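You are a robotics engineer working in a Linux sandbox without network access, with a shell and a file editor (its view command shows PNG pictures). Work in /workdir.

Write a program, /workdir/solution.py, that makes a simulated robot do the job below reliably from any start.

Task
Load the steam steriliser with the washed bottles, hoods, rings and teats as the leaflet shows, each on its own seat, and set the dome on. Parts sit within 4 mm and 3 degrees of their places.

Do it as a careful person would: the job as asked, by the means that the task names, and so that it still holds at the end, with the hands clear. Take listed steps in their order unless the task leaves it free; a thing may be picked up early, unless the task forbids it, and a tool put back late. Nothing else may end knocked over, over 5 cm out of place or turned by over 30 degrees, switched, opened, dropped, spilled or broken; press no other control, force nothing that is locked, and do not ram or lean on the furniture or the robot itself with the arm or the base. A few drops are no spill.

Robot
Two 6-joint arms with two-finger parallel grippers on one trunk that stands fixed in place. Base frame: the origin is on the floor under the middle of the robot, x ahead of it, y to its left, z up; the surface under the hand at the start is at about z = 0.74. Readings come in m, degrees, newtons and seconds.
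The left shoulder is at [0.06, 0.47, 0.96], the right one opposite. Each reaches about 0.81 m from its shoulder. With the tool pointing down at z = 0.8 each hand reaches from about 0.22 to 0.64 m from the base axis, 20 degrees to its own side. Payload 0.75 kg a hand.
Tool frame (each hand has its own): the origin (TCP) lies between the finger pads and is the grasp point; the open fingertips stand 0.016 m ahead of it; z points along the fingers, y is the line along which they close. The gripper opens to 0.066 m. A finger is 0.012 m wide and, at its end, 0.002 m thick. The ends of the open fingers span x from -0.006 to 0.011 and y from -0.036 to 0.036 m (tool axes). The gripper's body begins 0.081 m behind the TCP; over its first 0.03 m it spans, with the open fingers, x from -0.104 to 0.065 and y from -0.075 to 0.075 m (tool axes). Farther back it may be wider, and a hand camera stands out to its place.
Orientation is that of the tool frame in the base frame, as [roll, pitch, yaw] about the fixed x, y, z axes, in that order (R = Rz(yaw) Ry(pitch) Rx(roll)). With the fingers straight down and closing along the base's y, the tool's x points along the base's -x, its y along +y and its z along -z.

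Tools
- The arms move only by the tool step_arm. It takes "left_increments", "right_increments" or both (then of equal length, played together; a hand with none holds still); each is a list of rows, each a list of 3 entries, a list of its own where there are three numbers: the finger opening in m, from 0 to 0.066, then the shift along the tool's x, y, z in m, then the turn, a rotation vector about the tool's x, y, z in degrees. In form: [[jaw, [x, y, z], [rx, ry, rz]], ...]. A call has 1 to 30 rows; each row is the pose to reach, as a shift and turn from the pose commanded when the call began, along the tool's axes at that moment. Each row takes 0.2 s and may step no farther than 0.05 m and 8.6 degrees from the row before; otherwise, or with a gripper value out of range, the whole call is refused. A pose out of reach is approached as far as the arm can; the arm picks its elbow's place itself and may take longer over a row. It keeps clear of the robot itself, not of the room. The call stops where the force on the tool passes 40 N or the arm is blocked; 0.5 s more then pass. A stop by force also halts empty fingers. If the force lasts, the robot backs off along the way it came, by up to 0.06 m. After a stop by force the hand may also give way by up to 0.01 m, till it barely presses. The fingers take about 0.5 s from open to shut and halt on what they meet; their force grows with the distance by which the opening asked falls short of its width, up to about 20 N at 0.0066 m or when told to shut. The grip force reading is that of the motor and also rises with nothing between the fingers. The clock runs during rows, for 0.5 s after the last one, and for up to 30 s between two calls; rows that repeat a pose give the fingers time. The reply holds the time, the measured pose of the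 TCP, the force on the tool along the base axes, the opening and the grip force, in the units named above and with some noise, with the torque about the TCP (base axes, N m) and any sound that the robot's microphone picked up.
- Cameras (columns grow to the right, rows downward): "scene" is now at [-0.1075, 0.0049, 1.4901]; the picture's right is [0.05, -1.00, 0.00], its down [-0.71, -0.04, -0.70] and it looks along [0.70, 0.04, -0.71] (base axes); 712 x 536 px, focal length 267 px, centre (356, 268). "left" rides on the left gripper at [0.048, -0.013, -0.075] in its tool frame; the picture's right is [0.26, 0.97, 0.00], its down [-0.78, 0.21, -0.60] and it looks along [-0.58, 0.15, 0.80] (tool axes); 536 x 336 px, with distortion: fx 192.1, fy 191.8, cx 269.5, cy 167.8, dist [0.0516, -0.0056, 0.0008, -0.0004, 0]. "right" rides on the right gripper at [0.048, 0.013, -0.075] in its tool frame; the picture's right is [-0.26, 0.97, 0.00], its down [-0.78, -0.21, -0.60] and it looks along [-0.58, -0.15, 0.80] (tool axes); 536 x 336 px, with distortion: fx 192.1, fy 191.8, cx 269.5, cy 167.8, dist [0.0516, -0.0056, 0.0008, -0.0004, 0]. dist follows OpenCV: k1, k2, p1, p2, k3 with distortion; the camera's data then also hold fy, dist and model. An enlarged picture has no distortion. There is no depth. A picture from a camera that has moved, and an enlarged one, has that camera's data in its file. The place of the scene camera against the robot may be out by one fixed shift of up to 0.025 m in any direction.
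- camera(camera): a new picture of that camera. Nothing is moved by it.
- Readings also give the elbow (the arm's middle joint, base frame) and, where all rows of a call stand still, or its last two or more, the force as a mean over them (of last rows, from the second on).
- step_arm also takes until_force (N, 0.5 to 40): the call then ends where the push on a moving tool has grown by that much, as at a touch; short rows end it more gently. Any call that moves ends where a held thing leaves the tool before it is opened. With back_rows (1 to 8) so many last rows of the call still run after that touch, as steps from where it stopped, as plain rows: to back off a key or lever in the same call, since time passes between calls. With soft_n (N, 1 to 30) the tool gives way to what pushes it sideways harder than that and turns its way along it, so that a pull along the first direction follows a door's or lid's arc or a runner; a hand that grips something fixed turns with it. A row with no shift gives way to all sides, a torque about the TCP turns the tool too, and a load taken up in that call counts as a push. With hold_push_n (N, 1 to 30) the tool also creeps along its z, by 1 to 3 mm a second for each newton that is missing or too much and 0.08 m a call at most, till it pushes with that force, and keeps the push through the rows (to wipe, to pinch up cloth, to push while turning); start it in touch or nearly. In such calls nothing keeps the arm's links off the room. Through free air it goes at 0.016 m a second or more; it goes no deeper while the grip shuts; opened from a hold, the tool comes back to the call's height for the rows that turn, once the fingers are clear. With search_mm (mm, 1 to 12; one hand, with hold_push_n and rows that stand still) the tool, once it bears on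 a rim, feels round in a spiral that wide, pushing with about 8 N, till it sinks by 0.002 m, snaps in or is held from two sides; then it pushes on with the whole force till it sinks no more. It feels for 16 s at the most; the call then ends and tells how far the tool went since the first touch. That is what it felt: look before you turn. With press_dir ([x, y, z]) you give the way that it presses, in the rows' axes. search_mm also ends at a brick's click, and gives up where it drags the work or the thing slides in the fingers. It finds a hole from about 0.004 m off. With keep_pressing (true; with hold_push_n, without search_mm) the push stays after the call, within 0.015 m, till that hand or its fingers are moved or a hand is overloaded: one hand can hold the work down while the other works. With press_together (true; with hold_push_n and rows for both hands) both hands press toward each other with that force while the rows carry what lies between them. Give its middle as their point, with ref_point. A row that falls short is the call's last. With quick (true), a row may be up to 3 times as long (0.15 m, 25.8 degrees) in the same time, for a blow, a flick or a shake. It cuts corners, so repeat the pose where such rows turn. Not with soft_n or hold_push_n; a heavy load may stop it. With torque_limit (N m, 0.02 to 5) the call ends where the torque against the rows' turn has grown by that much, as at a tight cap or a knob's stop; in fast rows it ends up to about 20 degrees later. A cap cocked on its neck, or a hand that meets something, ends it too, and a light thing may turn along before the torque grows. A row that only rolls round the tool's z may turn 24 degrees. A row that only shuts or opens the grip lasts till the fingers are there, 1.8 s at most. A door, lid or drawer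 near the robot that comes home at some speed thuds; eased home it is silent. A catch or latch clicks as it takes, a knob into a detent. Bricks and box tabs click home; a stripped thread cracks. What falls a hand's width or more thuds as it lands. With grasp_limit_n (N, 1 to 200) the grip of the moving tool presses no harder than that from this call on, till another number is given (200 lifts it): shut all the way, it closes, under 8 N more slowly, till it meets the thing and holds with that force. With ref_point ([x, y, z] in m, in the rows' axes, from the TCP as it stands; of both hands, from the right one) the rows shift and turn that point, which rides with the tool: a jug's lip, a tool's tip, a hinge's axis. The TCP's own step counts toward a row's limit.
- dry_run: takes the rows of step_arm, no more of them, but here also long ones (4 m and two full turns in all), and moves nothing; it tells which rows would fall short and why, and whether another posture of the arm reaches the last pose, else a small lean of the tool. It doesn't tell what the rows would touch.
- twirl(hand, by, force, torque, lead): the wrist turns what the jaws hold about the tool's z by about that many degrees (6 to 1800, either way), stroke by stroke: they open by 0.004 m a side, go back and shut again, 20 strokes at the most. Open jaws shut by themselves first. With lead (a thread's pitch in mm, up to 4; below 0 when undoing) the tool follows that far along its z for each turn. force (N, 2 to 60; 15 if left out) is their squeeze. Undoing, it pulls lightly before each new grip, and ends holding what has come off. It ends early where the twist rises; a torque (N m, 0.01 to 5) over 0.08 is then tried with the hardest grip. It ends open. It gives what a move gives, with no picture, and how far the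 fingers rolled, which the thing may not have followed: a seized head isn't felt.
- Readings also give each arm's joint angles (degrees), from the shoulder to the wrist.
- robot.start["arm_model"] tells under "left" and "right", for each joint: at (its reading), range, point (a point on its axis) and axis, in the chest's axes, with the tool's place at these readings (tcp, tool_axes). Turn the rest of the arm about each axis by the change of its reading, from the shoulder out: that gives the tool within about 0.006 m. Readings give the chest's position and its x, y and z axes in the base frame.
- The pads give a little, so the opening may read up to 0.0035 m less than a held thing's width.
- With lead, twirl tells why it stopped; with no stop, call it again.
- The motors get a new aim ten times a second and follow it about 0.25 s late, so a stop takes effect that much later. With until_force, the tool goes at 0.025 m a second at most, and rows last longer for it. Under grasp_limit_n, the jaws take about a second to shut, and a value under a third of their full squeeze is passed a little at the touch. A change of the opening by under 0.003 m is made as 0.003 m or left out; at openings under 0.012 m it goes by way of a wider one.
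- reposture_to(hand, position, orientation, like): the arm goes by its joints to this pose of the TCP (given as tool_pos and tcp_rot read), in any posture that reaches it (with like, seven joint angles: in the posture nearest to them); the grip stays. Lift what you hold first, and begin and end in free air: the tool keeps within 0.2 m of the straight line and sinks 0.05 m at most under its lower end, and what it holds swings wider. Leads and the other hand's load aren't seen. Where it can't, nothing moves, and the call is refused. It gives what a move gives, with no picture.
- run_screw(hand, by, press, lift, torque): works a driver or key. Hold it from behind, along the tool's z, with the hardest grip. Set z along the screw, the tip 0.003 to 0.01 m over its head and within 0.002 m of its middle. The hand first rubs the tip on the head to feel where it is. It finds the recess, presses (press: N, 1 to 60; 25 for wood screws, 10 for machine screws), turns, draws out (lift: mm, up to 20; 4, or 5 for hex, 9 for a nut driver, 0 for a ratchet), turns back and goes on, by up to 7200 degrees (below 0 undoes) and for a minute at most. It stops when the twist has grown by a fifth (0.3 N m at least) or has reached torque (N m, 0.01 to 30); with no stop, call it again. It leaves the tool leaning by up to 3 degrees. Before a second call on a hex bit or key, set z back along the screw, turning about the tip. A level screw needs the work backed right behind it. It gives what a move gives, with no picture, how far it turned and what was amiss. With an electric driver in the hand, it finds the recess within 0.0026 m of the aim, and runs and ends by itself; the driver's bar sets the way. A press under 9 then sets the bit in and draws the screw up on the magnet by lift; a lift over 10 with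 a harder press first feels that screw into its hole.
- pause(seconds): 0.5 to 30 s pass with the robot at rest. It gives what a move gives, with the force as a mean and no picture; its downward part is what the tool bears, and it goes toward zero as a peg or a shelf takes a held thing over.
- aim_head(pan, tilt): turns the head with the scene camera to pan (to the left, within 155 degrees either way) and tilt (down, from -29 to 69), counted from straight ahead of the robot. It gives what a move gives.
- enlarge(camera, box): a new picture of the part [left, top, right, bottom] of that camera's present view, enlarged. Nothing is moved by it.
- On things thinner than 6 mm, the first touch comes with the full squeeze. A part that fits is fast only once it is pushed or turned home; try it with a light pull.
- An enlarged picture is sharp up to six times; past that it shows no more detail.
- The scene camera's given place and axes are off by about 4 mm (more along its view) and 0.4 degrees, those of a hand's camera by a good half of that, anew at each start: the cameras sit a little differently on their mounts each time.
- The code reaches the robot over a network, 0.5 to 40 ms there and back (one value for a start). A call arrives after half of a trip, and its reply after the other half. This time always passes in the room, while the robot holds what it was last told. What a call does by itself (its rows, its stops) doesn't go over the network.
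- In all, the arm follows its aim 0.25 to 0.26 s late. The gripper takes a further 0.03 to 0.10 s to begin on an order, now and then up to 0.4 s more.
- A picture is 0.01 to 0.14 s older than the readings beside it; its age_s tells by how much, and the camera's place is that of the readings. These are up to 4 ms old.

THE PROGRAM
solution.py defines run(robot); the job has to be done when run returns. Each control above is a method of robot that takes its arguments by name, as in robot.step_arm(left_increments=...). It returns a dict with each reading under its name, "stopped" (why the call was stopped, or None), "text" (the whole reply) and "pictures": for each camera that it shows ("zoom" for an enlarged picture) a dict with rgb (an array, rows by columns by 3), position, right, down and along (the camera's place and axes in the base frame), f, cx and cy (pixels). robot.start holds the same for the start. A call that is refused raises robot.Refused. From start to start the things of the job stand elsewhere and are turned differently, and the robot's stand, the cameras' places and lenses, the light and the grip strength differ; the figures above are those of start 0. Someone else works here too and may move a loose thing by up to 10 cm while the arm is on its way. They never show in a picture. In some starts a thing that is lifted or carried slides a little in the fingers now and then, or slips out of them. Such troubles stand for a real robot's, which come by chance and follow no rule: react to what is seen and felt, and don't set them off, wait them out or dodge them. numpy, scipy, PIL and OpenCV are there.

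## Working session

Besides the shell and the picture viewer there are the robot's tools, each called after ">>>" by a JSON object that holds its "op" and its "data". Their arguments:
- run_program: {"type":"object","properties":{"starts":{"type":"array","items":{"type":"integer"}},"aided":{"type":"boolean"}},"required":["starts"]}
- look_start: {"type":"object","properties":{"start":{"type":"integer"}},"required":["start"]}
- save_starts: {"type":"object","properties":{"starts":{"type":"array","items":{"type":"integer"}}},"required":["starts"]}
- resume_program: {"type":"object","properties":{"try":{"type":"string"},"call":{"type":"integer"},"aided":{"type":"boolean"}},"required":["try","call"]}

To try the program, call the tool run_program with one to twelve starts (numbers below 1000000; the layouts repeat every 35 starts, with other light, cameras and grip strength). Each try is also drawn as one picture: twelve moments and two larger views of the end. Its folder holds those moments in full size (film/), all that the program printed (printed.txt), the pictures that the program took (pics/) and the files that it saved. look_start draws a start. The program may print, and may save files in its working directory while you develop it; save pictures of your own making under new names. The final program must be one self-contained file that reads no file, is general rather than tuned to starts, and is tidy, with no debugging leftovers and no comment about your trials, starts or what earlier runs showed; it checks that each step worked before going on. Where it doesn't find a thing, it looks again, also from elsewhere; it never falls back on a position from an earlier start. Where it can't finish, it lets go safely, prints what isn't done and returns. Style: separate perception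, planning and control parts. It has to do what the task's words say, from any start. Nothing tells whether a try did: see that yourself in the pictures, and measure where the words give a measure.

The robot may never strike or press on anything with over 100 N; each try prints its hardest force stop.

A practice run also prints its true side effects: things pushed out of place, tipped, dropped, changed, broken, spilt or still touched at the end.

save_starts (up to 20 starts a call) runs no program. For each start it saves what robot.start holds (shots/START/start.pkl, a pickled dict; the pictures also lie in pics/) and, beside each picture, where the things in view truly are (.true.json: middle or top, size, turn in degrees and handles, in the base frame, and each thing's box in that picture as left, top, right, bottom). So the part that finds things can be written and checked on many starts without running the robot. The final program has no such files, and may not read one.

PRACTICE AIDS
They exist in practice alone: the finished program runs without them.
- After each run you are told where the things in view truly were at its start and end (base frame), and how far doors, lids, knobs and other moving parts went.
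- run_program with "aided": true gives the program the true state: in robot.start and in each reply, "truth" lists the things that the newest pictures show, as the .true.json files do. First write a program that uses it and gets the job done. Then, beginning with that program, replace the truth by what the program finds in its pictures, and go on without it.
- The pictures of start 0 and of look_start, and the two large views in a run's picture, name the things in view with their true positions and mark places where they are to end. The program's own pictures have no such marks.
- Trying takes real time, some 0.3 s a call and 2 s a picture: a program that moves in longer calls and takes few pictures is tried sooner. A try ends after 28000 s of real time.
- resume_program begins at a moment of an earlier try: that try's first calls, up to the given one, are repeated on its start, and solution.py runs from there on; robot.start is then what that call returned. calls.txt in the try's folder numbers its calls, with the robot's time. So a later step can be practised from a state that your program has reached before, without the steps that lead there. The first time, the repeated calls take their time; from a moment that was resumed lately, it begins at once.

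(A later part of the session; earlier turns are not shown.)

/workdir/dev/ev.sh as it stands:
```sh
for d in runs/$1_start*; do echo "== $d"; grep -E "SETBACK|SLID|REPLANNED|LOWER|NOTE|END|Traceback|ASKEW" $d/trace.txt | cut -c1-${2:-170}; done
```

```bash
cd /workdir && bash dev/ev.sh 034; grep -h "PICK" runs/034_start21/trace.txt
```

```text
== runs/034_start126
[40 65s]   inhand hood True SLID sup 0.40 chi 0.8 (0.2 0.4 -0.2 0.1 0.6 -0.1) sup 0.62 chi 0.8 (1.9 -0.1 -5.3 -0.1 2.3 0.2) n 30 sq 1.000
[48 72s]   inhand hood True SLID sup 0.00 chi 0.3 (-0.2 0.1 -0.1 -0.1 -0.0 0.2) sup 1.00 chi 1.5 (0.9 -0.1 -1.2 -0.0 12.2 0.0) n 27 sq 1.000
[53 79s]   inhand hood True SLID sup 0.00 chi 0.0 (-0.0 0.0 -0.0 -0.0 0.0 0.0) sup 0.50 chi 1.6 (-7.6 -0.3 -3.3 0.4 -5.5 -0.8) n 8 sq 1.000
[53 79s] LOWER FAILED
[53 79s] SETBACK the hood does not go to its place in this grip
[85 126s]   inhand hood True SLID sup 0.66 chi 2.2 (0.3 1.0 -0.1 0.6 -0.0 -1.0) sup 0.86 chi 2.2 (0.1 2.6 2.1 0.1 0.3 -0.6) n 44 sq 1.000
[116 169s]   inhand hood True SLID sup 0.61 chi 2.6 (-0.5 1.3 -0.8 0.4 1.0 -0.4) sup 0.83 chi 1.9 (-1.1 2.7 -1.0 -0.0 -0.4 0.8) n 44 sq 1.000
[156 225s]   inhand hood True SLID sup 0.57 chi 2.3 (-0.2 1.8 -0.3 -0.7 0.6 0.4) sup 0.79 chi 1.8 (-0.3 2.4 -0.2 0.0 1.2 0.1) n 42 sq 1.000
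[213 294s]   inhand bottle True SLID sup 0.86 chi 3.8 (-0.6 1.7 -0.6 0.7 0.2 -0.4) sup 0.86 chi 2.3 (-0.5 1.6 -0.5 1.0 0.3 -0.4) n 65 sq 1.000
[388 516s] SETBACK a loose thing is not seen where it was, and may be in the way
[530 691s]   inhand teat True SLID sup 0.76 chi 3.6 (-1.2 2.0 -0.4 0.5 0.3 -0.3) sup 0.84 chi 2.0 (-2.3 2.2 1.7 1.0 -1.4 -0.0) n 71 sq 0.835
[557 726s] SETBACK the teat is not seen in the hand
[615 796s]   inhand teat True SLID sup 0.27 chi 1.2 (-0.5 -0.5 -0.4 -0.2 0.2 0.1) sup 0.49 chi 1.6 (-3.0 -2.1 1.8 2.4 -2.3 -1.6) n 67 sq 1.059
[644 833s] SETBACK the teat is not seen in the hand
[675 874s]   inhand rack True SLID sup 0.66 chi 4.3 (-0.6 2.9 0.3 0.2 0.4 -0.4) sup 0.66 chi 2.5 (-0.6 3.0 0.3 0.3 0.3 -0.4) n 120 sq 1.000
[730 927s] SETBACK the teat is not where it was
[749 948s] SETBACK the teat is not where it was
[771 972s]   inhand teat True SLID sup 0.31 chi 0.8 (-0.1 -0.5 0.0 -0.3 -0.0 0.1) sup 0.51 chi 1.7 (0.3 0.2 6.1 -1.6 9.2 0.7) n 62 sq 1.125
[776 982s] PUT teat REPLANNED grip error (-1.4 0.0 6.4 -1.6 9.1 0.5)
END [914 1123s] real 1608
== runs/034_start21
[14 34s] SETBACK a loose thing is not seen where it was, and may be in the way
[47 79s]   inhand hood True SLID sup 0.46 chi 0.8 (0.1 0.6 -0.2 -0.1 0.2 0.2) sup 0.85 chi 1.1 (0.8 0.6 -2.7 0.7 0.9 -1.3) n 26 sq 1.000
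[55 86s]   inhand hood True SLID sup 0.08 chi 0.9 (-0.6 -0.1 -0.1 -0.1 -0.0 0.2) sup 0.85 chi 0.9 (0.3 -0.3 -2.6 0.3 7.3 -0.5) n 25 sq 1.000
[60 90s]   inhand hood True SLID sup 0.42 chi 2.1 (-1.1 0.3 -0.6 -0.2 1.0 0.6) sup 1.00 chi 0.8 (0.9 -0.5 -2.2 0.2 6.4 -0.5) n 24 sq 1.000
[67 101s] SETBACK the left arm was stopped: stopped in row 6 (left hand): the force on the tool passed its limit at 44 N (the readings are from after the stop); the comma
[103 158s]   inhand hood True SLID sup 0.61 chi 2.3 (0.5 1.3 -0.2 0.5 0.4 -0.7) sup 0.80 chi 1.7 (0.5 1.6 1.2 0.9 1.1 -1.2) n 44 sq 1.000
[142 212s]   inhand hood True SLID sup 0.59 chi 2.7 (-0.4 1.7 -0.8 0.2 1.0 -0.2) sup 0.83 chi 2.2 (-0.5 3.1 -0.2 -0.3 1.2 0.7) n 44 sq 1.000
[149 217s]   inhand hood True SLID sup 0.57 chi 1.0 (-0.2 0.1 -0.5 -0.1 0.8 0.2) sup 0.84 chi 0.5 (0.8 -0.1 -1.0 0.4 3.7 -0.6) n 44 sq 1.000
[232 324s]   inhand bottle True SLID sup 0.83 chi 3.8 (-0.1 2.6 -0.3 0.1 -0.0 -0.3) sup 0.82 chi 2.3 (-0.3 2.6 -0.5 -0.0 -0.3 -0.6) n 66 sq 1.000
[272 372s]   inhand bottle True SLID sup 0.84 chi 4.3 (-0.8 1.1 -0.6 1.1 0.2 -0.8) sup 0.88 chi 2.5 (-0.5 1.0 -0.2 1.3 0.6 -1.0) n 64 sq 1.000
[301 408s]   inhand bottle True SLID sup 0.89 chi 3.9 (-0.6 2.7 0.5 0.2 -0.7 -0.1) sup 0.89 chi 2.5 (-0.4 2.8 0.8 0.3 -0.4 -0.2) n 63 sq 1.000
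[331 447s]   inhand bottle True SLID sup 0.90 chi 4.1 (0.2 1.1 -0.4 1.2 0.3 -0.7) sup 0.90 chi 2.4 (0.4 1.1 0.1 1.2 0.5 -0.9) n 70 sq 1.000
[414 552s] SETBACK a loose thing is not seen where it was, and may be in the way
[461 614s]   inhand ring True SLID sup 0.83 chi 3.8 (0.5 2.9 -0.3 0.1 0.3 -0.1) sup 0.83 chi 2.3 (0.6 2.9 -0.5 0.0 0.5 -0.1) n 82 sq 1.000
[488 651s]   inhand ring True SLID sup 0.76 chi 3.6 (0.2 2.7 0.0 0.0 -0.2 -0.1) sup 0.52 chi 2.1 (1.8 2.0 1.8 1.4 8.6 -1.0) n 84 sq 1.000
[493 659s]   inhand ring True SLID sup 0.55 chi 0.7 (0.0 0.5 0.1 -0.3 -0.0 0.1) sup 0.73 chi 1.1 (-1.4 0.7 -2.0 -1.1 -8.1 0.4) n 86 sq 1.000
[520 690s]   inhand ring True SLID sup 0.86 chi 3.6 (-0.1 2.7 -0.1 0.1 -0.1 0.0) sup 0.84 chi 2.2 (-0.1 2.8 0.0 0.2 -0.2 0.0) n 83 sq 1.000
[557 734s]   inhand teat True SLID sup 0.86 chi 3.5 (-0.2 2.5 -0.2 0.5 -0.1 -0.3) sup 0.90 chi 2.3 (-1.0 2.6 1.1 1.3 -2.0 0.7) n 71 sq 0.796
[602 786s] SETBACK the teat is not seen in the hand
[637 834s] SETBACK the teat is not seen in the hand
[661 869s]   inhand teat True SLID sup 0.88 chi 3.6 (0.4 2.6 0.1 0.5 -0.4 -0.2) sup 0.89 chi 2.2 (-0.0 2.6 0.6 0.7 -1.8 0.2) n 76 sq 0.812
[688 903s]   inhand teat True SLID sup 0.87 chi 4.0 (0.8 2.8 0.1 0.5 -0.3 -0.0) sup 0.84 chi 2.3 (0.5 2.8 0.3 1.3 -1.6 1.3) n 75 sq 0.829
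[717 939s] SETBACK the teat is not seen in the hand
[745 977s]   inhand teat True SLID sup 0.34 chi 3.8 (-1.8 -2.1 0.1 0.4 -0.3 -0.2) sup 0.41 chi 1.9 (-3.8 -1.6 3.2 -1.8 -6.2 -0.0) n 67 sq 1.048
[750 984s] SETBACK the teat is not seen in the hand
[790 1036s] REST teat ASKEW level 0.35 askew 0.77 n 94 (4.1 0.4 0.1 0.0) askew (3.5 2.1 11.2 0.0) sd 1.1
[791 1038s] SETBACK the teat is not seen to sit where it was put
[798 1044s] SURVEY 20 ste 0.93/0.92 1.6|tra 0.90/0.72 0.0|dom 0.96/0.96 0.0|rac* 0.77/0.77 2.0|rin* 0.87/0.83 0.2|rin* 0.90/0.90 0.5|rin* 0.85/0.84 0.2|rin* 0.83/0.82 0.1
NOTE 67 stopped in row 6 (left hand): the force on the tool passed its limit at 44 N (the readings are from after the stop); the commanded pose is now the measured one []
END [926 1179s] real 1548
== runs/034_start56
[392 529s] SETBACK a loose thing is not seen where it was, and may be in the way
[583 763s]   inhand teat True SLID sup 0.65 chi 0.2 (-0.0 0.0 0.1 -0.0 0.0 -0.0) sup 0.84 chi 0.5 (1.8 -0.4 -1.6 0.3 1.9 0.0) n 60 sq 0.841
END [743 932s] real 1201
== runs/034_start91
[179 260s]   inhand bottle True SLID sup 0.73 chi 4.1 (-4.4 -0.0 4.1 0.1 -4.1 -0.1) sup 0.76 chi 0.7 (-3.9 -0.1 5.9 0.3 -3.2 -0.1) n 71 sq 1.000
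[208 298s]   inhand bottle True SLID sup 0.86 chi 3.6 (-2.7 0.0 3.4 -0.0 -3.3 0.0) sup 0.82 chi 0.7 (-1.9 0.0 5.5 0.2 -2.2 -0.1) n 71 sq 1.000
[482 649s]   inhand teat True SLID sup 0.66 chi 0.3 (-0.2 0.1 0.0 -0.0 0.1 -0.0) sup 0.89 chi 0.7 (0.4 -0.0 3.5 0.4 -1.5 0.1) n 62 sq 0.789
[580 771s] SETBACK the right arm was stopped: stopped in row 11 (right hand): the held thing left the tool; the commanded pose is now the measured one
NOTE 580 stopped in row 11 (right hand): the held thing left the tool; the commanded pose is now the measured one []
END [705 903s] real 1180
[10 22s] PICK hood left tilt 59 yaws -85 -80 (0.571 0.456 0.744) -> (0.605 0.039 0.800)
[21 39s] PICK hood left tilt 56 yaws -85 -85 (0.571 0.456 0.744) -> (0.604 0.039 0.800)
[82 125s] PICK hood left tilt 56 yaws -76 -88 (0.574 0.445 0.747) -> (0.602 0.039 0.800)
[117 173s] PICK hood left tilt 50 yaws -40 -3 (0.571 0.382 0.744) -> (0.526 -0.028 0.800)
[155 223s] PICK hood left tilt 30 yaws -50 -94 (0.570 0.308 0.744) -> (0.535 0.114 0.800)
[183 261s] PICK hood left tilt 30 yaws -50 -3 (0.570 0.234 0.744) -> (0.459 0.047 0.800)
[220 306s] PICK bottle left tilt 37 yaws -40 -39 (0.654 0.455 0.744) -> (0.578 -0.011 0.800)
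[259 353s] PICK bottle left tilt 37 yaws -45 -68 (0.653 0.381 0.744) -> (0.584 0.090 0.800)
[289 392s] PICK bottle left tilt 37 yaws -40 -19 (0.653 0.307 0.744) -> (0.477 -0.004 0.800)
[318 429s] PICK bottle left tilt 30 yaws -30 -34 (0.652 0.233 0.744) -> (0.483 0.096 0.800)
[360 489s] PICK rack right tilt 56 yaws 92 86 (0.441 -0.184 0.740) -> (0.531 0.043 0.898)
[408 540s] PICK ring left tilt 50 yaws -90 -88 (0.497 0.456 0.744) -> (0.593 0.039 0.902)
[421 558s] PICK ring left tilt 50 yaws -90 -88 (0.498 0.456 0.744) -> (0.593 0.039 0.902)
[449 596s] PICK ring left tilt 50 yaws -130 -3 (0.497 0.382 0.744) -> (0.526 -0.020 0.902)
[476 633s] PICK ring left tilt 20 yaws -115 -33 (0.496 0.308 0.744) -> (0.533 0.106 0.902)
[507 672s] PICK ring left tilt 20 yaws -95 -64 (0.496 0.234 0.744) -> (0.467 0.047 0.902)
[543 714s] PICK teat left tilt 37 yaws 15 -34 (0.431 0.381 0.744) -> (0.573 -0.006 0.904)
[584 762s] PICK teat left tilt 30 yaws 20 -38 (0.431 0.307 0.744) -> (0.579 0.086 0.904)
[615 804s] PICK teat left tilt 30 yaws 20 -39 (0.431 0.309 0.744) -> (0.579 0.086 0.904)
[648 850s] PICK teat left tilt 30 yaws 20 -39 (0.432 0.309 0.744) -> (0.579 0.086 0.904)
[674 884s] PICK teat left tilt 30 yaws -45 -54 (0.432 0.456 0.744) -> (0.481 0.001 0.904)
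[704 922s] PICK teat left tilt 20 yaws 5 31 (0.431 0.234 0.744) -> (0.488 0.093 0.904)
[729 956s] PICK teat left tilt 20 yaws 5 31 (0.431 0.236 0.744) -> (0.488 0.093 0.904)
[762 1002s] PICK teat left tilt 20 yaws 10 31 (0.429 0.242 0.744) -> (0.488 0.093 0.904)
[802 1060s] PICK dome right tilt 30 yaws 20 35 (0.641 -0.326 0.740) -> (0.428 -0.172 0.740)
[855 1114s] PICK dome left tilt 56 yaws -50 -23 (0.427 -0.175 0.740) -> (0.530 0.043 0.800)
```

```bash
cd /workdir && python3 - <<'E'
import cv2,numpy as np
ims=[cv2.imread(f'runs/034_start21/v{n:03d}.jpg') for n in (35,41,47,55,60,65)]
cv2.imwrite('pics/m1.png',np.vstack([np.hstack(ims[i:i+2]) for i in (0,2,4)]))
E
sed -n 20,62p runs/034_start126/trace.txt | cut -c1-200
```

```text
[22 43s]   jaw 0 {'grasp_limit_n': 10} -> 0.0484 8.7
[24 45s]   orient l True sup 0.69 n 360 chi 1.1 (0.2 0.2 -0.2 -0.0 -0.0 0.0) sd (0.2 0.3 0.1 0.1 0.0 0.0)
[24 45s]   inhand hood True  sup 0.82 chi 2.6 (0.2 1.7 -0.6 0.3 0.4 -0.5) sup 0.86 chi 1.6 (0.2 1.7 -0.6 0.4 0.3 -0.6) n 44 sq 1.000
[25 45s]   carrier ste 0.90/0.89 0.1 (-0.1 -0.0 0.0 0.0 0.0 -0.0)
[27 52s]   travel l True sigma 5.8 left (-1.0 -1.5 -146.8 -0.6 0.0 -0.0)
[28 52s]   carrier ste 0.89/0.89 0.0 (-0.0 0.0 0.0 0.0 0.0 0.0)
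[29 54s]   travel l True sigma 5.7 left (-0.5 -2.1 -106.2 -0.9 -0.1 -0.0)
[30 54s]   orient l True sup 0.75 n 302 chi 1.1 (0.2 2.8 -1.0 0.0 -0.2 0.3) sd (0.2 0.3 0.2 0.0 0.1 0.1)
[30 54s]   inhand hood True  sup 0.82 chi 2.8 (0.4 1.9 -0.5 0.1 1.0 -0.1) sup 0.82 chi 1.7 (0.4 2.0 -0.5 0.2 1.1 -0.3) n 44 sq 1.000
[30 54s] PUT hood  grip error (0.3 1.8 -0.8 0.3 1.2 -0.4)
[31 56s]   bring 1 calls, z 165.1 left (0.3 -0.6 -4.2 -0.1 0.3 0.1) F [-9.5, 5.1, 0.1] jaw 48.4
[35 62s]   bring 4 calls, z 71.2 left (2.1 -0.1 2.8 0.2 -0.3 -0.0) F [-0.8, 0.9, 0.5] jaw 48.4
[36 62s]   orient l True sup 0.61 n 169 chi 0.7 (0.5 0.0 0.1 -0.1 -0.0 0.1) sd (0.1 0.2 0.1 0.1 0.1 0.1)
[36 62s]   inhand hood True  sup 0.65 chi 1.3 (0.4 0.8 -0.4 -0.0 0.5 0.0) sup 0.77 chi 0.7 (0.9 0.4 -2.3 0.5 0.9 -0.8) n 26 sq 1.000
[39 65s]   bring 3 calls, z 71.2 left (-0.6 0.5 -0.9 0.1 0.1 -0.1) F [0.3, 0.2, 0.7] jaw 48.4
[40 65s]   orient l True sup 0.63 n 165 chi 0.8 (0.0 0.3 0.1 -0.0 0.0 -0.0) sd (0.1 0.1 0.1 0.1 0.1 0.1)
[40 65s]   inhand hood True SLID sup 0.40 chi 0.8 (0.2 0.4 -0.2 0.1 0.6 -0.1) sup 0.62 chi 0.8 (1.9 -0.1 -5.3 -0.1 2.3 0.2) n 30 sq 1.000
[42 67s]   bring 2 calls, z 71.2 left (0.3 -0.8 -0.4 -0.2 -0.3 -0.1) F [-4.4, 2.1, 1.3] jaw 48.4
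[43 67s]   orient l True sup 0.59 n 130 chi 0.9 (0.0 -0.3 -0.2 -0.0 -0.0 0.0) sd (0.1 0.1 0.1 0.1 0.1 0.1)
[43 67s]   inhand hood True  sup 0.63 chi 0.2 (0.0 -0.1 -0.0 0.1 0.0 -0.1) sup 0.77 chi 0.8 (-0.5 -0.7 0.4 1.4 -0.6 -2.0) n 30 sq 1.000
[47 72s]   bring 4 calls, z 61.7 left (0.6 2.1 -2.8 0.6 -0.3 -0.0) F [0.6, 0.1, 6.9] jaw 48.4
[48 72s]   orient l True sup 0.51 n 110 chi 1.2 (-0.4 0.1 0.2 0.0 -0.0 -0.0) sd (0.1 0.2 0.1 0.1 0.1 0.1)
[48 72s]   inhand hood True SLID sup 0.00 chi 0.3 (-0.2 0.1 -0.1 -0.1 -0.0 0.2) sup 1.00 chi 1.5 (0.9 -0.1 -1.2 -0.0 12.2 0.0) n 27 sq 1.000
[52 79s]   bring 4 calls, z 61.7 left (3.7 6.1 -3.4 0.2 0.3 0.5) F [5.3, -8.0, 7.4] jaw 48.4
[53 79s]   orient l True sup 0.47 n 79 chi 2.2 (-0.2 -0.3 -1.4 -0.2 0.3 -0.1) sd (0.1 0.2 0.1 0.1 0.1 0.1)
[53 79s]   inhand hood True SLID sup 0.00 chi 0.0 (-0.0 0.0 -0.0 -0.0 0.0 0.0) sup 0.50 chi 1.6 (-7.6 -0.3 -3.3 0.4 -5.5 -0.8) n 8 sq 1.000
[53 79s] LOWER FAILED
[53 79s] SETBACK the hood does not go to its place in this grip
Setback: the hood does not go to its place in this grip.
[55 87s]   travel l True sigma 1.4 left (6.2 -9.2 -99.9 0.8 -1.0 -1.0)
[57 89s]   bring 2 calls, z 104.1 left (-0.0 -0.1 0.5 -0.0 -0.2 -0.0) F [0.9, 0.5, -4.1] jaw 48.4
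[59 94s]   bring 2 calls, z 5.7 left (-3.2 1.5 -3.7 0.7 1.2 -0.4) F [6.2, 1.4, 9.3] jaw 48.4
[60 95s]   jaw 0.061 {} -> 0.0614 0.0
[61 102s]   travel l True sigma 3.4 left (3.8 -5.0 5.2 -0.2 -0.6 -0.5)
[69 102s] SURVEY 20 ste 0.89/0.89 0.0|tra 0.85/0.67 0.8|dom 0.95/0.95 0.1|rac 0.82/0.83 0.0|rin 0.90/0.89 0.0|rin 0.97/0.97 0.1|rin 0.93/0.90 0.0|rin 0.95/0.95 0.0|tea 0.78/0.78 0.0|tea 0.80/0.80 0.0|
[69 102s] PICK hood left tilt 56 yaws -85 -84 (0.554 0.448 0.748) -> (0.591 0.041 0.800)
[70 110s]   travel l True sigma 1.4 left (0.6 5.3 -47.6 -0.4 -0.3 0.6)
[71 110s]   orient l True sup 0.64 n 1174 chi 0.6 (-0.2 -0.0 0.5 0.1 0.1 0.1) sd (0.2 0.1 0.1 0.0 0.1 0.0)
[72 111s]   travel l True sigma 0.7 left (-0.7 -2.0 -22.5 0.1 -0.1 -0.1)
[73 111s]   orient l True sup 0.65 n 1045 chi 1.0 (-0.1 -0.1 0.3 0.0 0.0 -0.1) sd (0.2 0.1 0.1 0.0 0.1 0.0)
[73 111s]   refit hood   True sup 0.70 n 31 chi 1.9 (3.1 4.7 -0.3 0.0 0.0 0.0) sd (0.3 0.5 0.7)
[74 114s]   travel l True sigma 1.2 left (-0.2 0.4 -45.2 -0.3 0.1 0.2)
[75 114s]   orient l True sup 0.65 n 799 chi 0.6 (-0.0 0.4 -0.2 0.0 -0.1 -0.0) sd (0.2 0.2 0.1 0.0 0.1 0.0)
```

View /workdir/pics/m1.png

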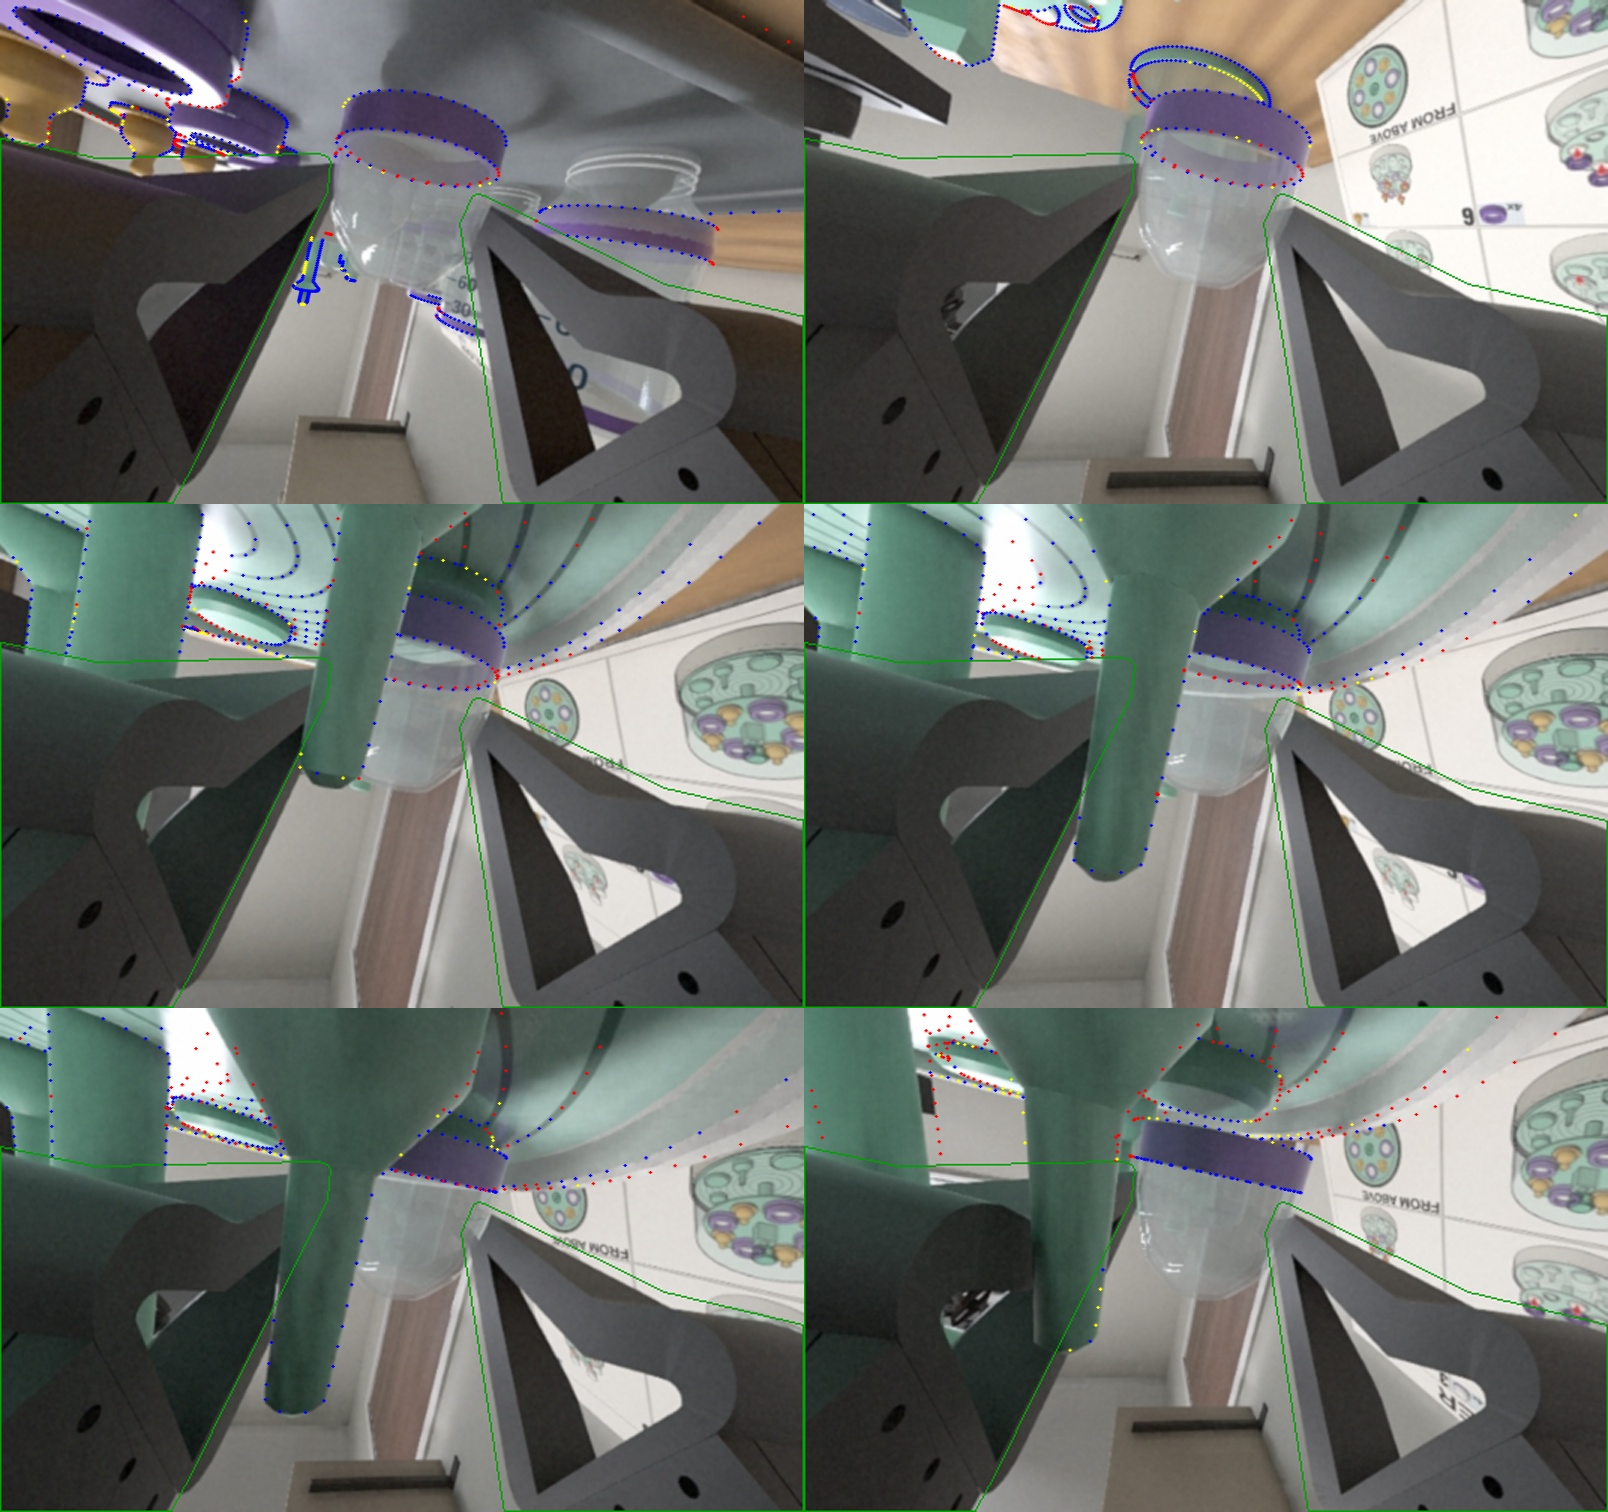

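```bash
cd /workdir && wc -l src/*.py && cat src/00_head.py src/10_geometry.py src/27_robot.py
```

```text
   18 src/00_head.py
  117 src/10_geometry.py
  158 src/20_outline.py
  202 src/25_things.py
  201 src/27_robot.py
  224 src/30_fitting.py
  224 src/40_seeing.py
  226 src/50_planning.py
  137 src/60_control.py
  233 src/70_job.py
 1740 total
"""Load the steam steriliser as its leaflet shows: hoods, bottles, upper rack, rings, teats, dome.

Perception fits the edges of known shapes to the pictures; planning chooses grips and routes by
reach and clearance; control makes up for the joints' friction and for the error of their readings.
Poses are 4 x 4 matrices, lengths are in m (shapes in mm) and angles in degrees.
"""
import contextlib
import functools
import itertools
import math
from collections import Counter, namedtuple

import cv2
import numpy as np
from scipy.linalg import block_diag
from scipy.spatial.transform import Rotation


# =====================================================================================
# Geometry
# =====================================================================================

MM = 0.001
UP = np.array([0.0, 0.0, 1.0])


def norm(vector):
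    return float(np.linalg.norm(vector))


def wrap(angle, period=360.0):
    return (angle + period / 2) % period - period / 2


def polar(radius, angle, height=0.0):
    return np.array([radius * math.cos(math.radians(angle)), radius * math.sin(math.radians(angle)), height])


def bearing(vector):
    return math.degrees(math.atan2(vector[1], vector[0]))


def rot(vector):
    """Rotation matrix of a rotation vector."""
    return cv2.Rodrigues(np.radians(np.asarray(vector, float)))[0]


def rot_vector(matrix):
    return np.degrees(Rotation.from_matrix(matrix).as_rotvec())


def pose(position=(0, 0, 0), rotation=None):
    matrix = np.eye(4)
    matrix[:3, 3] = position
    if rotation is not None:
        matrix[:3, :3] = rotation
    return matrix


def upright(position, yaw=0.0):
    return pose(position, rot([0, 0, yaw]))


def inverse(matrix):
    return pose(-matrix[:3, :3].T @ matrix[:3, 3], matrix[:3, :3].T)


def apply(matrix, points):
    return np.asarray(points) @ matrix[:3, :3].T + matrix[:3, 3]


def raised(matrix, height):
    return pose(matrix[:3, 3] + height * UP, matrix[:3, :3])


def at_height(matrix, height):
    return raised(matrix, height - matrix[2, 3])


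def twisted(matrix, change):
    """The pose after a shift and a turn about its own origin, both in the outer frame's axes."""
    return pose(matrix[:3, 3] + change[:3], rot(change[3:]) @ matrix[:3, :3])


def difference(a, b):
    """The twist that leads from pose b to pose a."""
    return np.r_[a[:3, 3] - b[:3, 3], rot_vector(a[:3, :3] @ b[:3, :3].T)]


def between(start, end, share):
    return twisted(start, difference(end, start) * share)


def miss(place, goal):
    """How far a pose is from a goal: sideways and in height (mm), in tilt and in yaw."""
    step = difference(goal, place)
    return np.array([norm(step[:2]) / MM, abs(step[2]) / MM, norm(step[3:5]), abs(step[5])])


def doubt(shift=0.0, height=0.0, tilt=0.0, yaw=0.0):
    """Columns of the twists by which a pose may be off, at one standard deviation (mm, degrees)."""
    spreads = np.array([shift * MM, shift * MM, height * MM, tilt, tilt, yaw])
    return np.diag(spreads)[:, spreads > 0]


def about(point, twists):
    """The same twists, turning about a point that lies so far from the origin."""
    return np.r_[twists[:3] + np.cross(point, np.radians(twists[3:]), axis=0), twists[3:]]


def tilt_of(matrix):
    return math.degrees(math.acos(np.clip(matrix[2, 2], -1, 1)))


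class Frame:
    """A pose that may ride on another frame."""

    squash = 1.0        # how far a grip has narrowed it along its y axis

    def __init__(self, local, parent=None):
        self.local, self.parent = local, parent

    @property
    def place(self):
        return self.local if self.parent is None else self.parent.place @ self.local

    @property
    def position(self):
        return self.place[:3, 3]

    def attach(self, parent):
        self.local = self.place if parent is None else inverse(parent.place) @ self.place
        self.parent = parent


# =====================================================================================
# The robot: its hand, its joints, and the errors of both
# =====================================================================================

SIDES = ("left", "right")
WIDE_OPEN = 0.066
PAD = np.array([3.5, 0.0, 12.0]) * MM       # where the fingers touch what they hold, in the tool's frame
DOWN = np.diag([-1.0, 1.0, -1.0])
# The hand as stacks of rectangles (z, x0, x1, y0, y1) in mm; a finger's y counts outward from the opening.
FINGER = [(16, -1.6, 8.6, 0, 2.2), (-30, -17.6, 19, 4.4, 21), (-50, -25, 31, 6, 29), (-81, -20, 24, 6, 29)]
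HAND_BODY = [
    [(-81, -18, 20, -75, 75), (-104, -20, 22, -75, 75)],
    [(-81, -18, 20, -42, 42), (-104, -34, 36, -42, 42)],
    [(-104, -32, 32, -32, 32), (-230, -32, 32, -32, 32)],
    [(-96, -108, -30, -23, 23), (-145, -113, -30, -23, 23)],
]
HAND_CAMERA = [(-68, 46, 60, 5, 23), (-80, 42, 66, 4, 25), (-100, 30, 58, 4, 25)]      # mirrored on the left hand


def tool_axes(yaw, tilt):
    """Fingers down, closing level, and pointing by `tilt` toward the bearing `yaw`."""
    return rot([0, 0, yaw]) @ rot([0, -tilt, 0]) @ DOWN


def tool_yaw(place):
    return bearing(place[:3, 1]) - 90


def prisms(stack):
    corners = [[(x, y, z) for x in (x0, x1) for y in (y0, y1)] for z, x0, x1, y0, y1 in stack]
    return [np.array([lower, upper], float) * MM for lower, upper in zip(corners, corners[1:])]


def finger_prisms(opening):
    return [(prism + [0, opening / 2, 0]) * [1, side, 1] for prism in prisms(FINGER) for side in (-1, 1)]


def hand_prisms(side, opening):
    camera = [prism * [1, -1 if side == "left" else 1, 1] for prism in prisms(HAND_CAMERA)]
    return finger_prisms(opening) + camera + [prism for stack in HAND_BODY for prism in prisms(stack)]


@functools.lru_cache(maxsize=None)
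def hand_points(side, opening, spacing=10 * MM):
    """Points over the surface of the hand."""
    points = []
    for prism in hand_prisms(side, opening):
        corners = prism.reshape(2, 2, 2, 3)
        counts = [2 + int(np.abs(np.diff(corners, axis=axis)).max() / spacing) for axis in range(3)]
        shares = np.stack(np.meshgrid(*(np.linspace(0, 1, count) for count in counts)), -1).reshape(-1, 3)
        shares = shares[np.any(shares % 1 == 0, 1)]
        weights = np.stack([1 - shares, shares], -1)
        points.append(np.einsum("ni,nj,nk,ijkc->nc", weights[:, 0], weights[:, 1], weights[:, 2], corners))
    return np.concatenate(points)


def fingertip_shape(opening):
    """The edges of the fingers' ends as the hand's own camera sees them."""
    edges = [((-17.6, 4.35, -30), (-1.6, 0, 15), (-1, 0, 0)), ((-0.6, 0, 16), (7.6, 0, 15.9), (0, 0, 1)),
             ((8.6, 2.2, 15), (13.8, 12.6, -10), (1, 0.5, 0.3))]
    out = np.array([[0, 1, 0], [0, 1, 0], [0, 0, 0]]) * opening / 2 / MM
    return Shape([Wire([(np.array(edge) + out) * [1, side, 1] for edge in edges for side in (-1, 1)], DARK)])


class Chain:
    """The joints of one arm: turret, shoulder, elbow, forearm roll, wrist pitch and wrist roll."""

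    OFFSETS = np.array([[0, 0, 0], [0, 0, 0], [0.0595, 0, 0.3], [0, 0, 0.2], [0, 0, 0.1], [0, 0, 0.1047]])
    HAND, UPPER, FORE = 0.1997, math.hypot(0.0595, 0.3), 0.3
    MASSES = [(1, (0.02, 0, 0.2), 0.8), (2, (0, 0, 0.1), 0.33), (3, (0, 0, 0.06), 0.41), (4, (0, 0, 0.04), 0.12),
              (5, (-0.015, 0, -0.015), 0.55)]
    USUAL_TORQUES = np.array([1.0, 6.0, 3.0, 0.5, 0.5, 0.1])

    def __init__(self, side, start):
        model, used = start["arm_model"][side], [0, 1, 3, 4, 5, 6]
        self.shoulder = np.array(model["point"][1]) + start["chest position"]
        self.limits = np.array(model["range"], float)[used]
        self.sign = math.copysign(1, model["axis"][0][2])
        self.axes = np.array([[0, 0, self.sign], [0, 1, 0], [0, 1, 0], [0, 0, self.sign], [0, 1, 0], [0, 0, self.sign]])

    def links(self, joints):
        """The poses of the six links and of the tool."""
        links = [pose(self.shoulder)]
        for offset, axis, angle in zip(self.OFFSETS, self.axes, joints):
            links.append(links[-1] @ pose(offset, rot(axis * angle)))
        return np.array(links[1:] + [links[-1] @ pose([0, 0, self.HAND - self.OFFSETS[-1, 2]])])

    def stretch(self, place):
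        """Distance from the shoulder to the wrist."""
        return norm(place[:3, 3] - self.HAND * place[:3, 2] - self.shoulder)

    def joints(self, place):
        """Joint angles for a pose of the tool, elbow up; a pose out of reach gives a straight arm."""
        wrist = place[:3, 3] - self.HAND * place[:3, 2] - self.shoulder
        bend = math.acos(np.clip((wrist @ wrist - self.UPPER**2 - self.FORE**2) / (2 * self.UPPER * self.FORE), -1, 1))
        lean = (math.atan2(math.hypot(*wrist[:2]), wrist[2])
                - math.atan2(self.FORE * math.sin(bend), self.UPPER + self.FORE * math.cos(bend)))
        crank = math.atan2(self.OFFSETS[2, 0], self.OFFSETS[2, 2])
        rest = (rot([0, 0, bearing(wrist)]) @ rot([0, math.degrees(lean + bend), 0])).T @ place[:3, :3]
        return np.degrees([self.sign * math.atan2(wrist[1], wrist[0]), lean - crank, bend + crank,
                           self.sign * math.atan2(rest[1, 2], rest[0, 2]), math.acos(np.clip(rest[2, 2], -1, 1)),
                           self.sign * math.atan2(rest[2, 1], -rest[2, 0])])

    @staticmethod
    def cramped(joints, slack=0.0):
        """Whether the wrist is so straight, or so far bent back, that the forearm would have to whirl."""
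        return joints[4] < 13 + slack or abs(joints[3]) > 128 - slack

    def joint_axes(self, links):
        return np.einsum("jab,jb->ja", links[:6, :3, :3], self.axes)

    def loads(self, links):
        """Gravity's torque on each joint, as a share of what is usual for that joint."""
        moments = np.zeros((6, 3))
        for link, centre, mass in self.MASSES:
            moments[:link + 1] += 9.81 * mass * (apply(links[link], centre) - links[:link + 1, :3, 3])
        axes = self.joint_axes(links)
        return (moments[:, 0] * axes[:, 1] - moments[:, 1] * axes[:, 0]) / self.USUAL_TORQUES


class Calibration:
    """Kalman filter for how far the hand truly lies from where the motors read it.

    Its unknowns have unit variance: a small shift and turn of every link, an offset, a sag and a wobble of
    every joint, and a rest that holds only near the posture in which it was seen.
    """

    BASE, LINK, REST = doubt(15, 15, 0.4, 0.5), doubt(1.5, 1.5, 0.3, 0.3), doubt(1.0, 1.0, 0.2, 0.2)
    OFFSET, SAG, WOBBLE = 2.0, np.array([0, 1.0, 1.0, 1.0, 1.0, 0.3]), 0.7
    REST_FADES_OVER = 40.0

    def __init__(self, chain):
        self.chain = chain
        self.seen_at = np.zeros(6)
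        size = self.slopes(self.seen_at).shape[1]
        self.mean, self.covariance, self.lost = np.zeros(size), np.eye(size), True

    def slopes(self, joints):
        """The twist of the tool that each unknown causes."""
        links = self.chain.links(joints)
        frames = np.r_[[pose(self.chain.shoulder)], links]
        levers = np.radians(links[-1, :3, 3] - frames[:, :3, 3])
        spatial = np.zeros((len(frames), 6, 6))
        spatial[:, :3, :3] = spatial[:, 3:, 3:] = frames[:, :3, :3]
        spatial[:, :3, 3:] = np.cross(frames[:, :3, :3], levers[:, :, None], axis=1)
        turns = np.einsum("jab,jb->aj", spatial[1:7, :, 3:], self.chain.axes)
        gains = (self.OFFSET, self.SAG * self.chain.loads(links),
                 self.WOBBLE * np.sin(np.radians(joints)), self.WOBBLE * np.cos(np.radians(joints)))
        return np.hstack([spatial[0] @ self.BASE, *(spatial[1:] @ self.LINK), *(turns * gain for gain in gains), self.REST])

    def belief(self, joints):
        """Mean and covariance of the unknowns in this posture."""
        keep = np.ones(len(self.mean))
        keep[-6:] = 0.98 * math.exp(-norm(joints - self.seen_at) / self.REST_FADES_OVER)
        return self.mean * keep, self.covariance * np.outer(keep, keep) + np.diag(1 - keep**2)

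    def error(self, joints):
        return self.slopes(joints) @ self.belief(joints)[0]

    def doubt(self, joints):
        slopes = self.slopes(joints)
        return np.linalg.cholesky(slopes @ self.belief(joints)[1] @ slopes.T)

    def learn(self, joints, fit):
        """Take in a fit of the tool's pose that was made with doubt(joints) as its unknowns."""
        mean, covariance = self.belief(joints)
        gain = covariance @ np.linalg.solve(self.doubt(joints), self.slopes(joints)).T
        self.mean = mean + gain @ fit.change
        self.covariance = covariance - gain @ (np.eye(6) - fit.covariance) @ gain.T
        self.seen_at, self.lost = joints, False


class Friction:
    """Kalman filters for how far each joint comes to rest from its command, by load and way of travel."""

    FIRST_GUESS = [[0, 0, -0.15, 0], [0, 0.6, -0.2, -0.4], [0, 0, -0.2, -0.2],
                   [0, 0.3, -0.25, 0], [0, -0.6, -0.25, 0], [0, 0, -0.3, 0]]
    SPREADS = np.array([0.5, 0.5, 0.15, 0.2])
    SCATTER = np.array([0.06, 0.15, 0.2, 0.2, 0.2, 0.2])

    def __init__(self):
        self.mean = np.array(self.FIRST_GUESS, float)
        self.covariance = np.tile(np.diag(self.SPREADS**2), (6, 1, 1))

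    @staticmethod
    def features(loads, ways):
        return np.stack([np.ones(6), loads, ways, ways * np.abs(loads)], 1)

    def lag(self, loads, ways):
        return np.sum(self.mean * self.features(loads, ways), 1)

    def learn(self, loads, ways, lag, travel):
        for j, features in enumerate(self.features(loads, ways)):
            drift = self.SCATTER[j] * (0.5 + min(travel / 20, 1.0))
            self.covariance[j] += np.diag([drift, 0.1 * drift, 0.2 * drift, 0]) ** 2
            if ways[j]:
                gain = self.covariance[j] @ features / (features @ self.covariance[j] @ features + self.SCATTER[j] ** 2)
                self.mean[j] += gain * (lag[j] - self.mean[j] @ features)
                self.covariance[j] -= np.outer(gain, features @ self.covariance[j])
```

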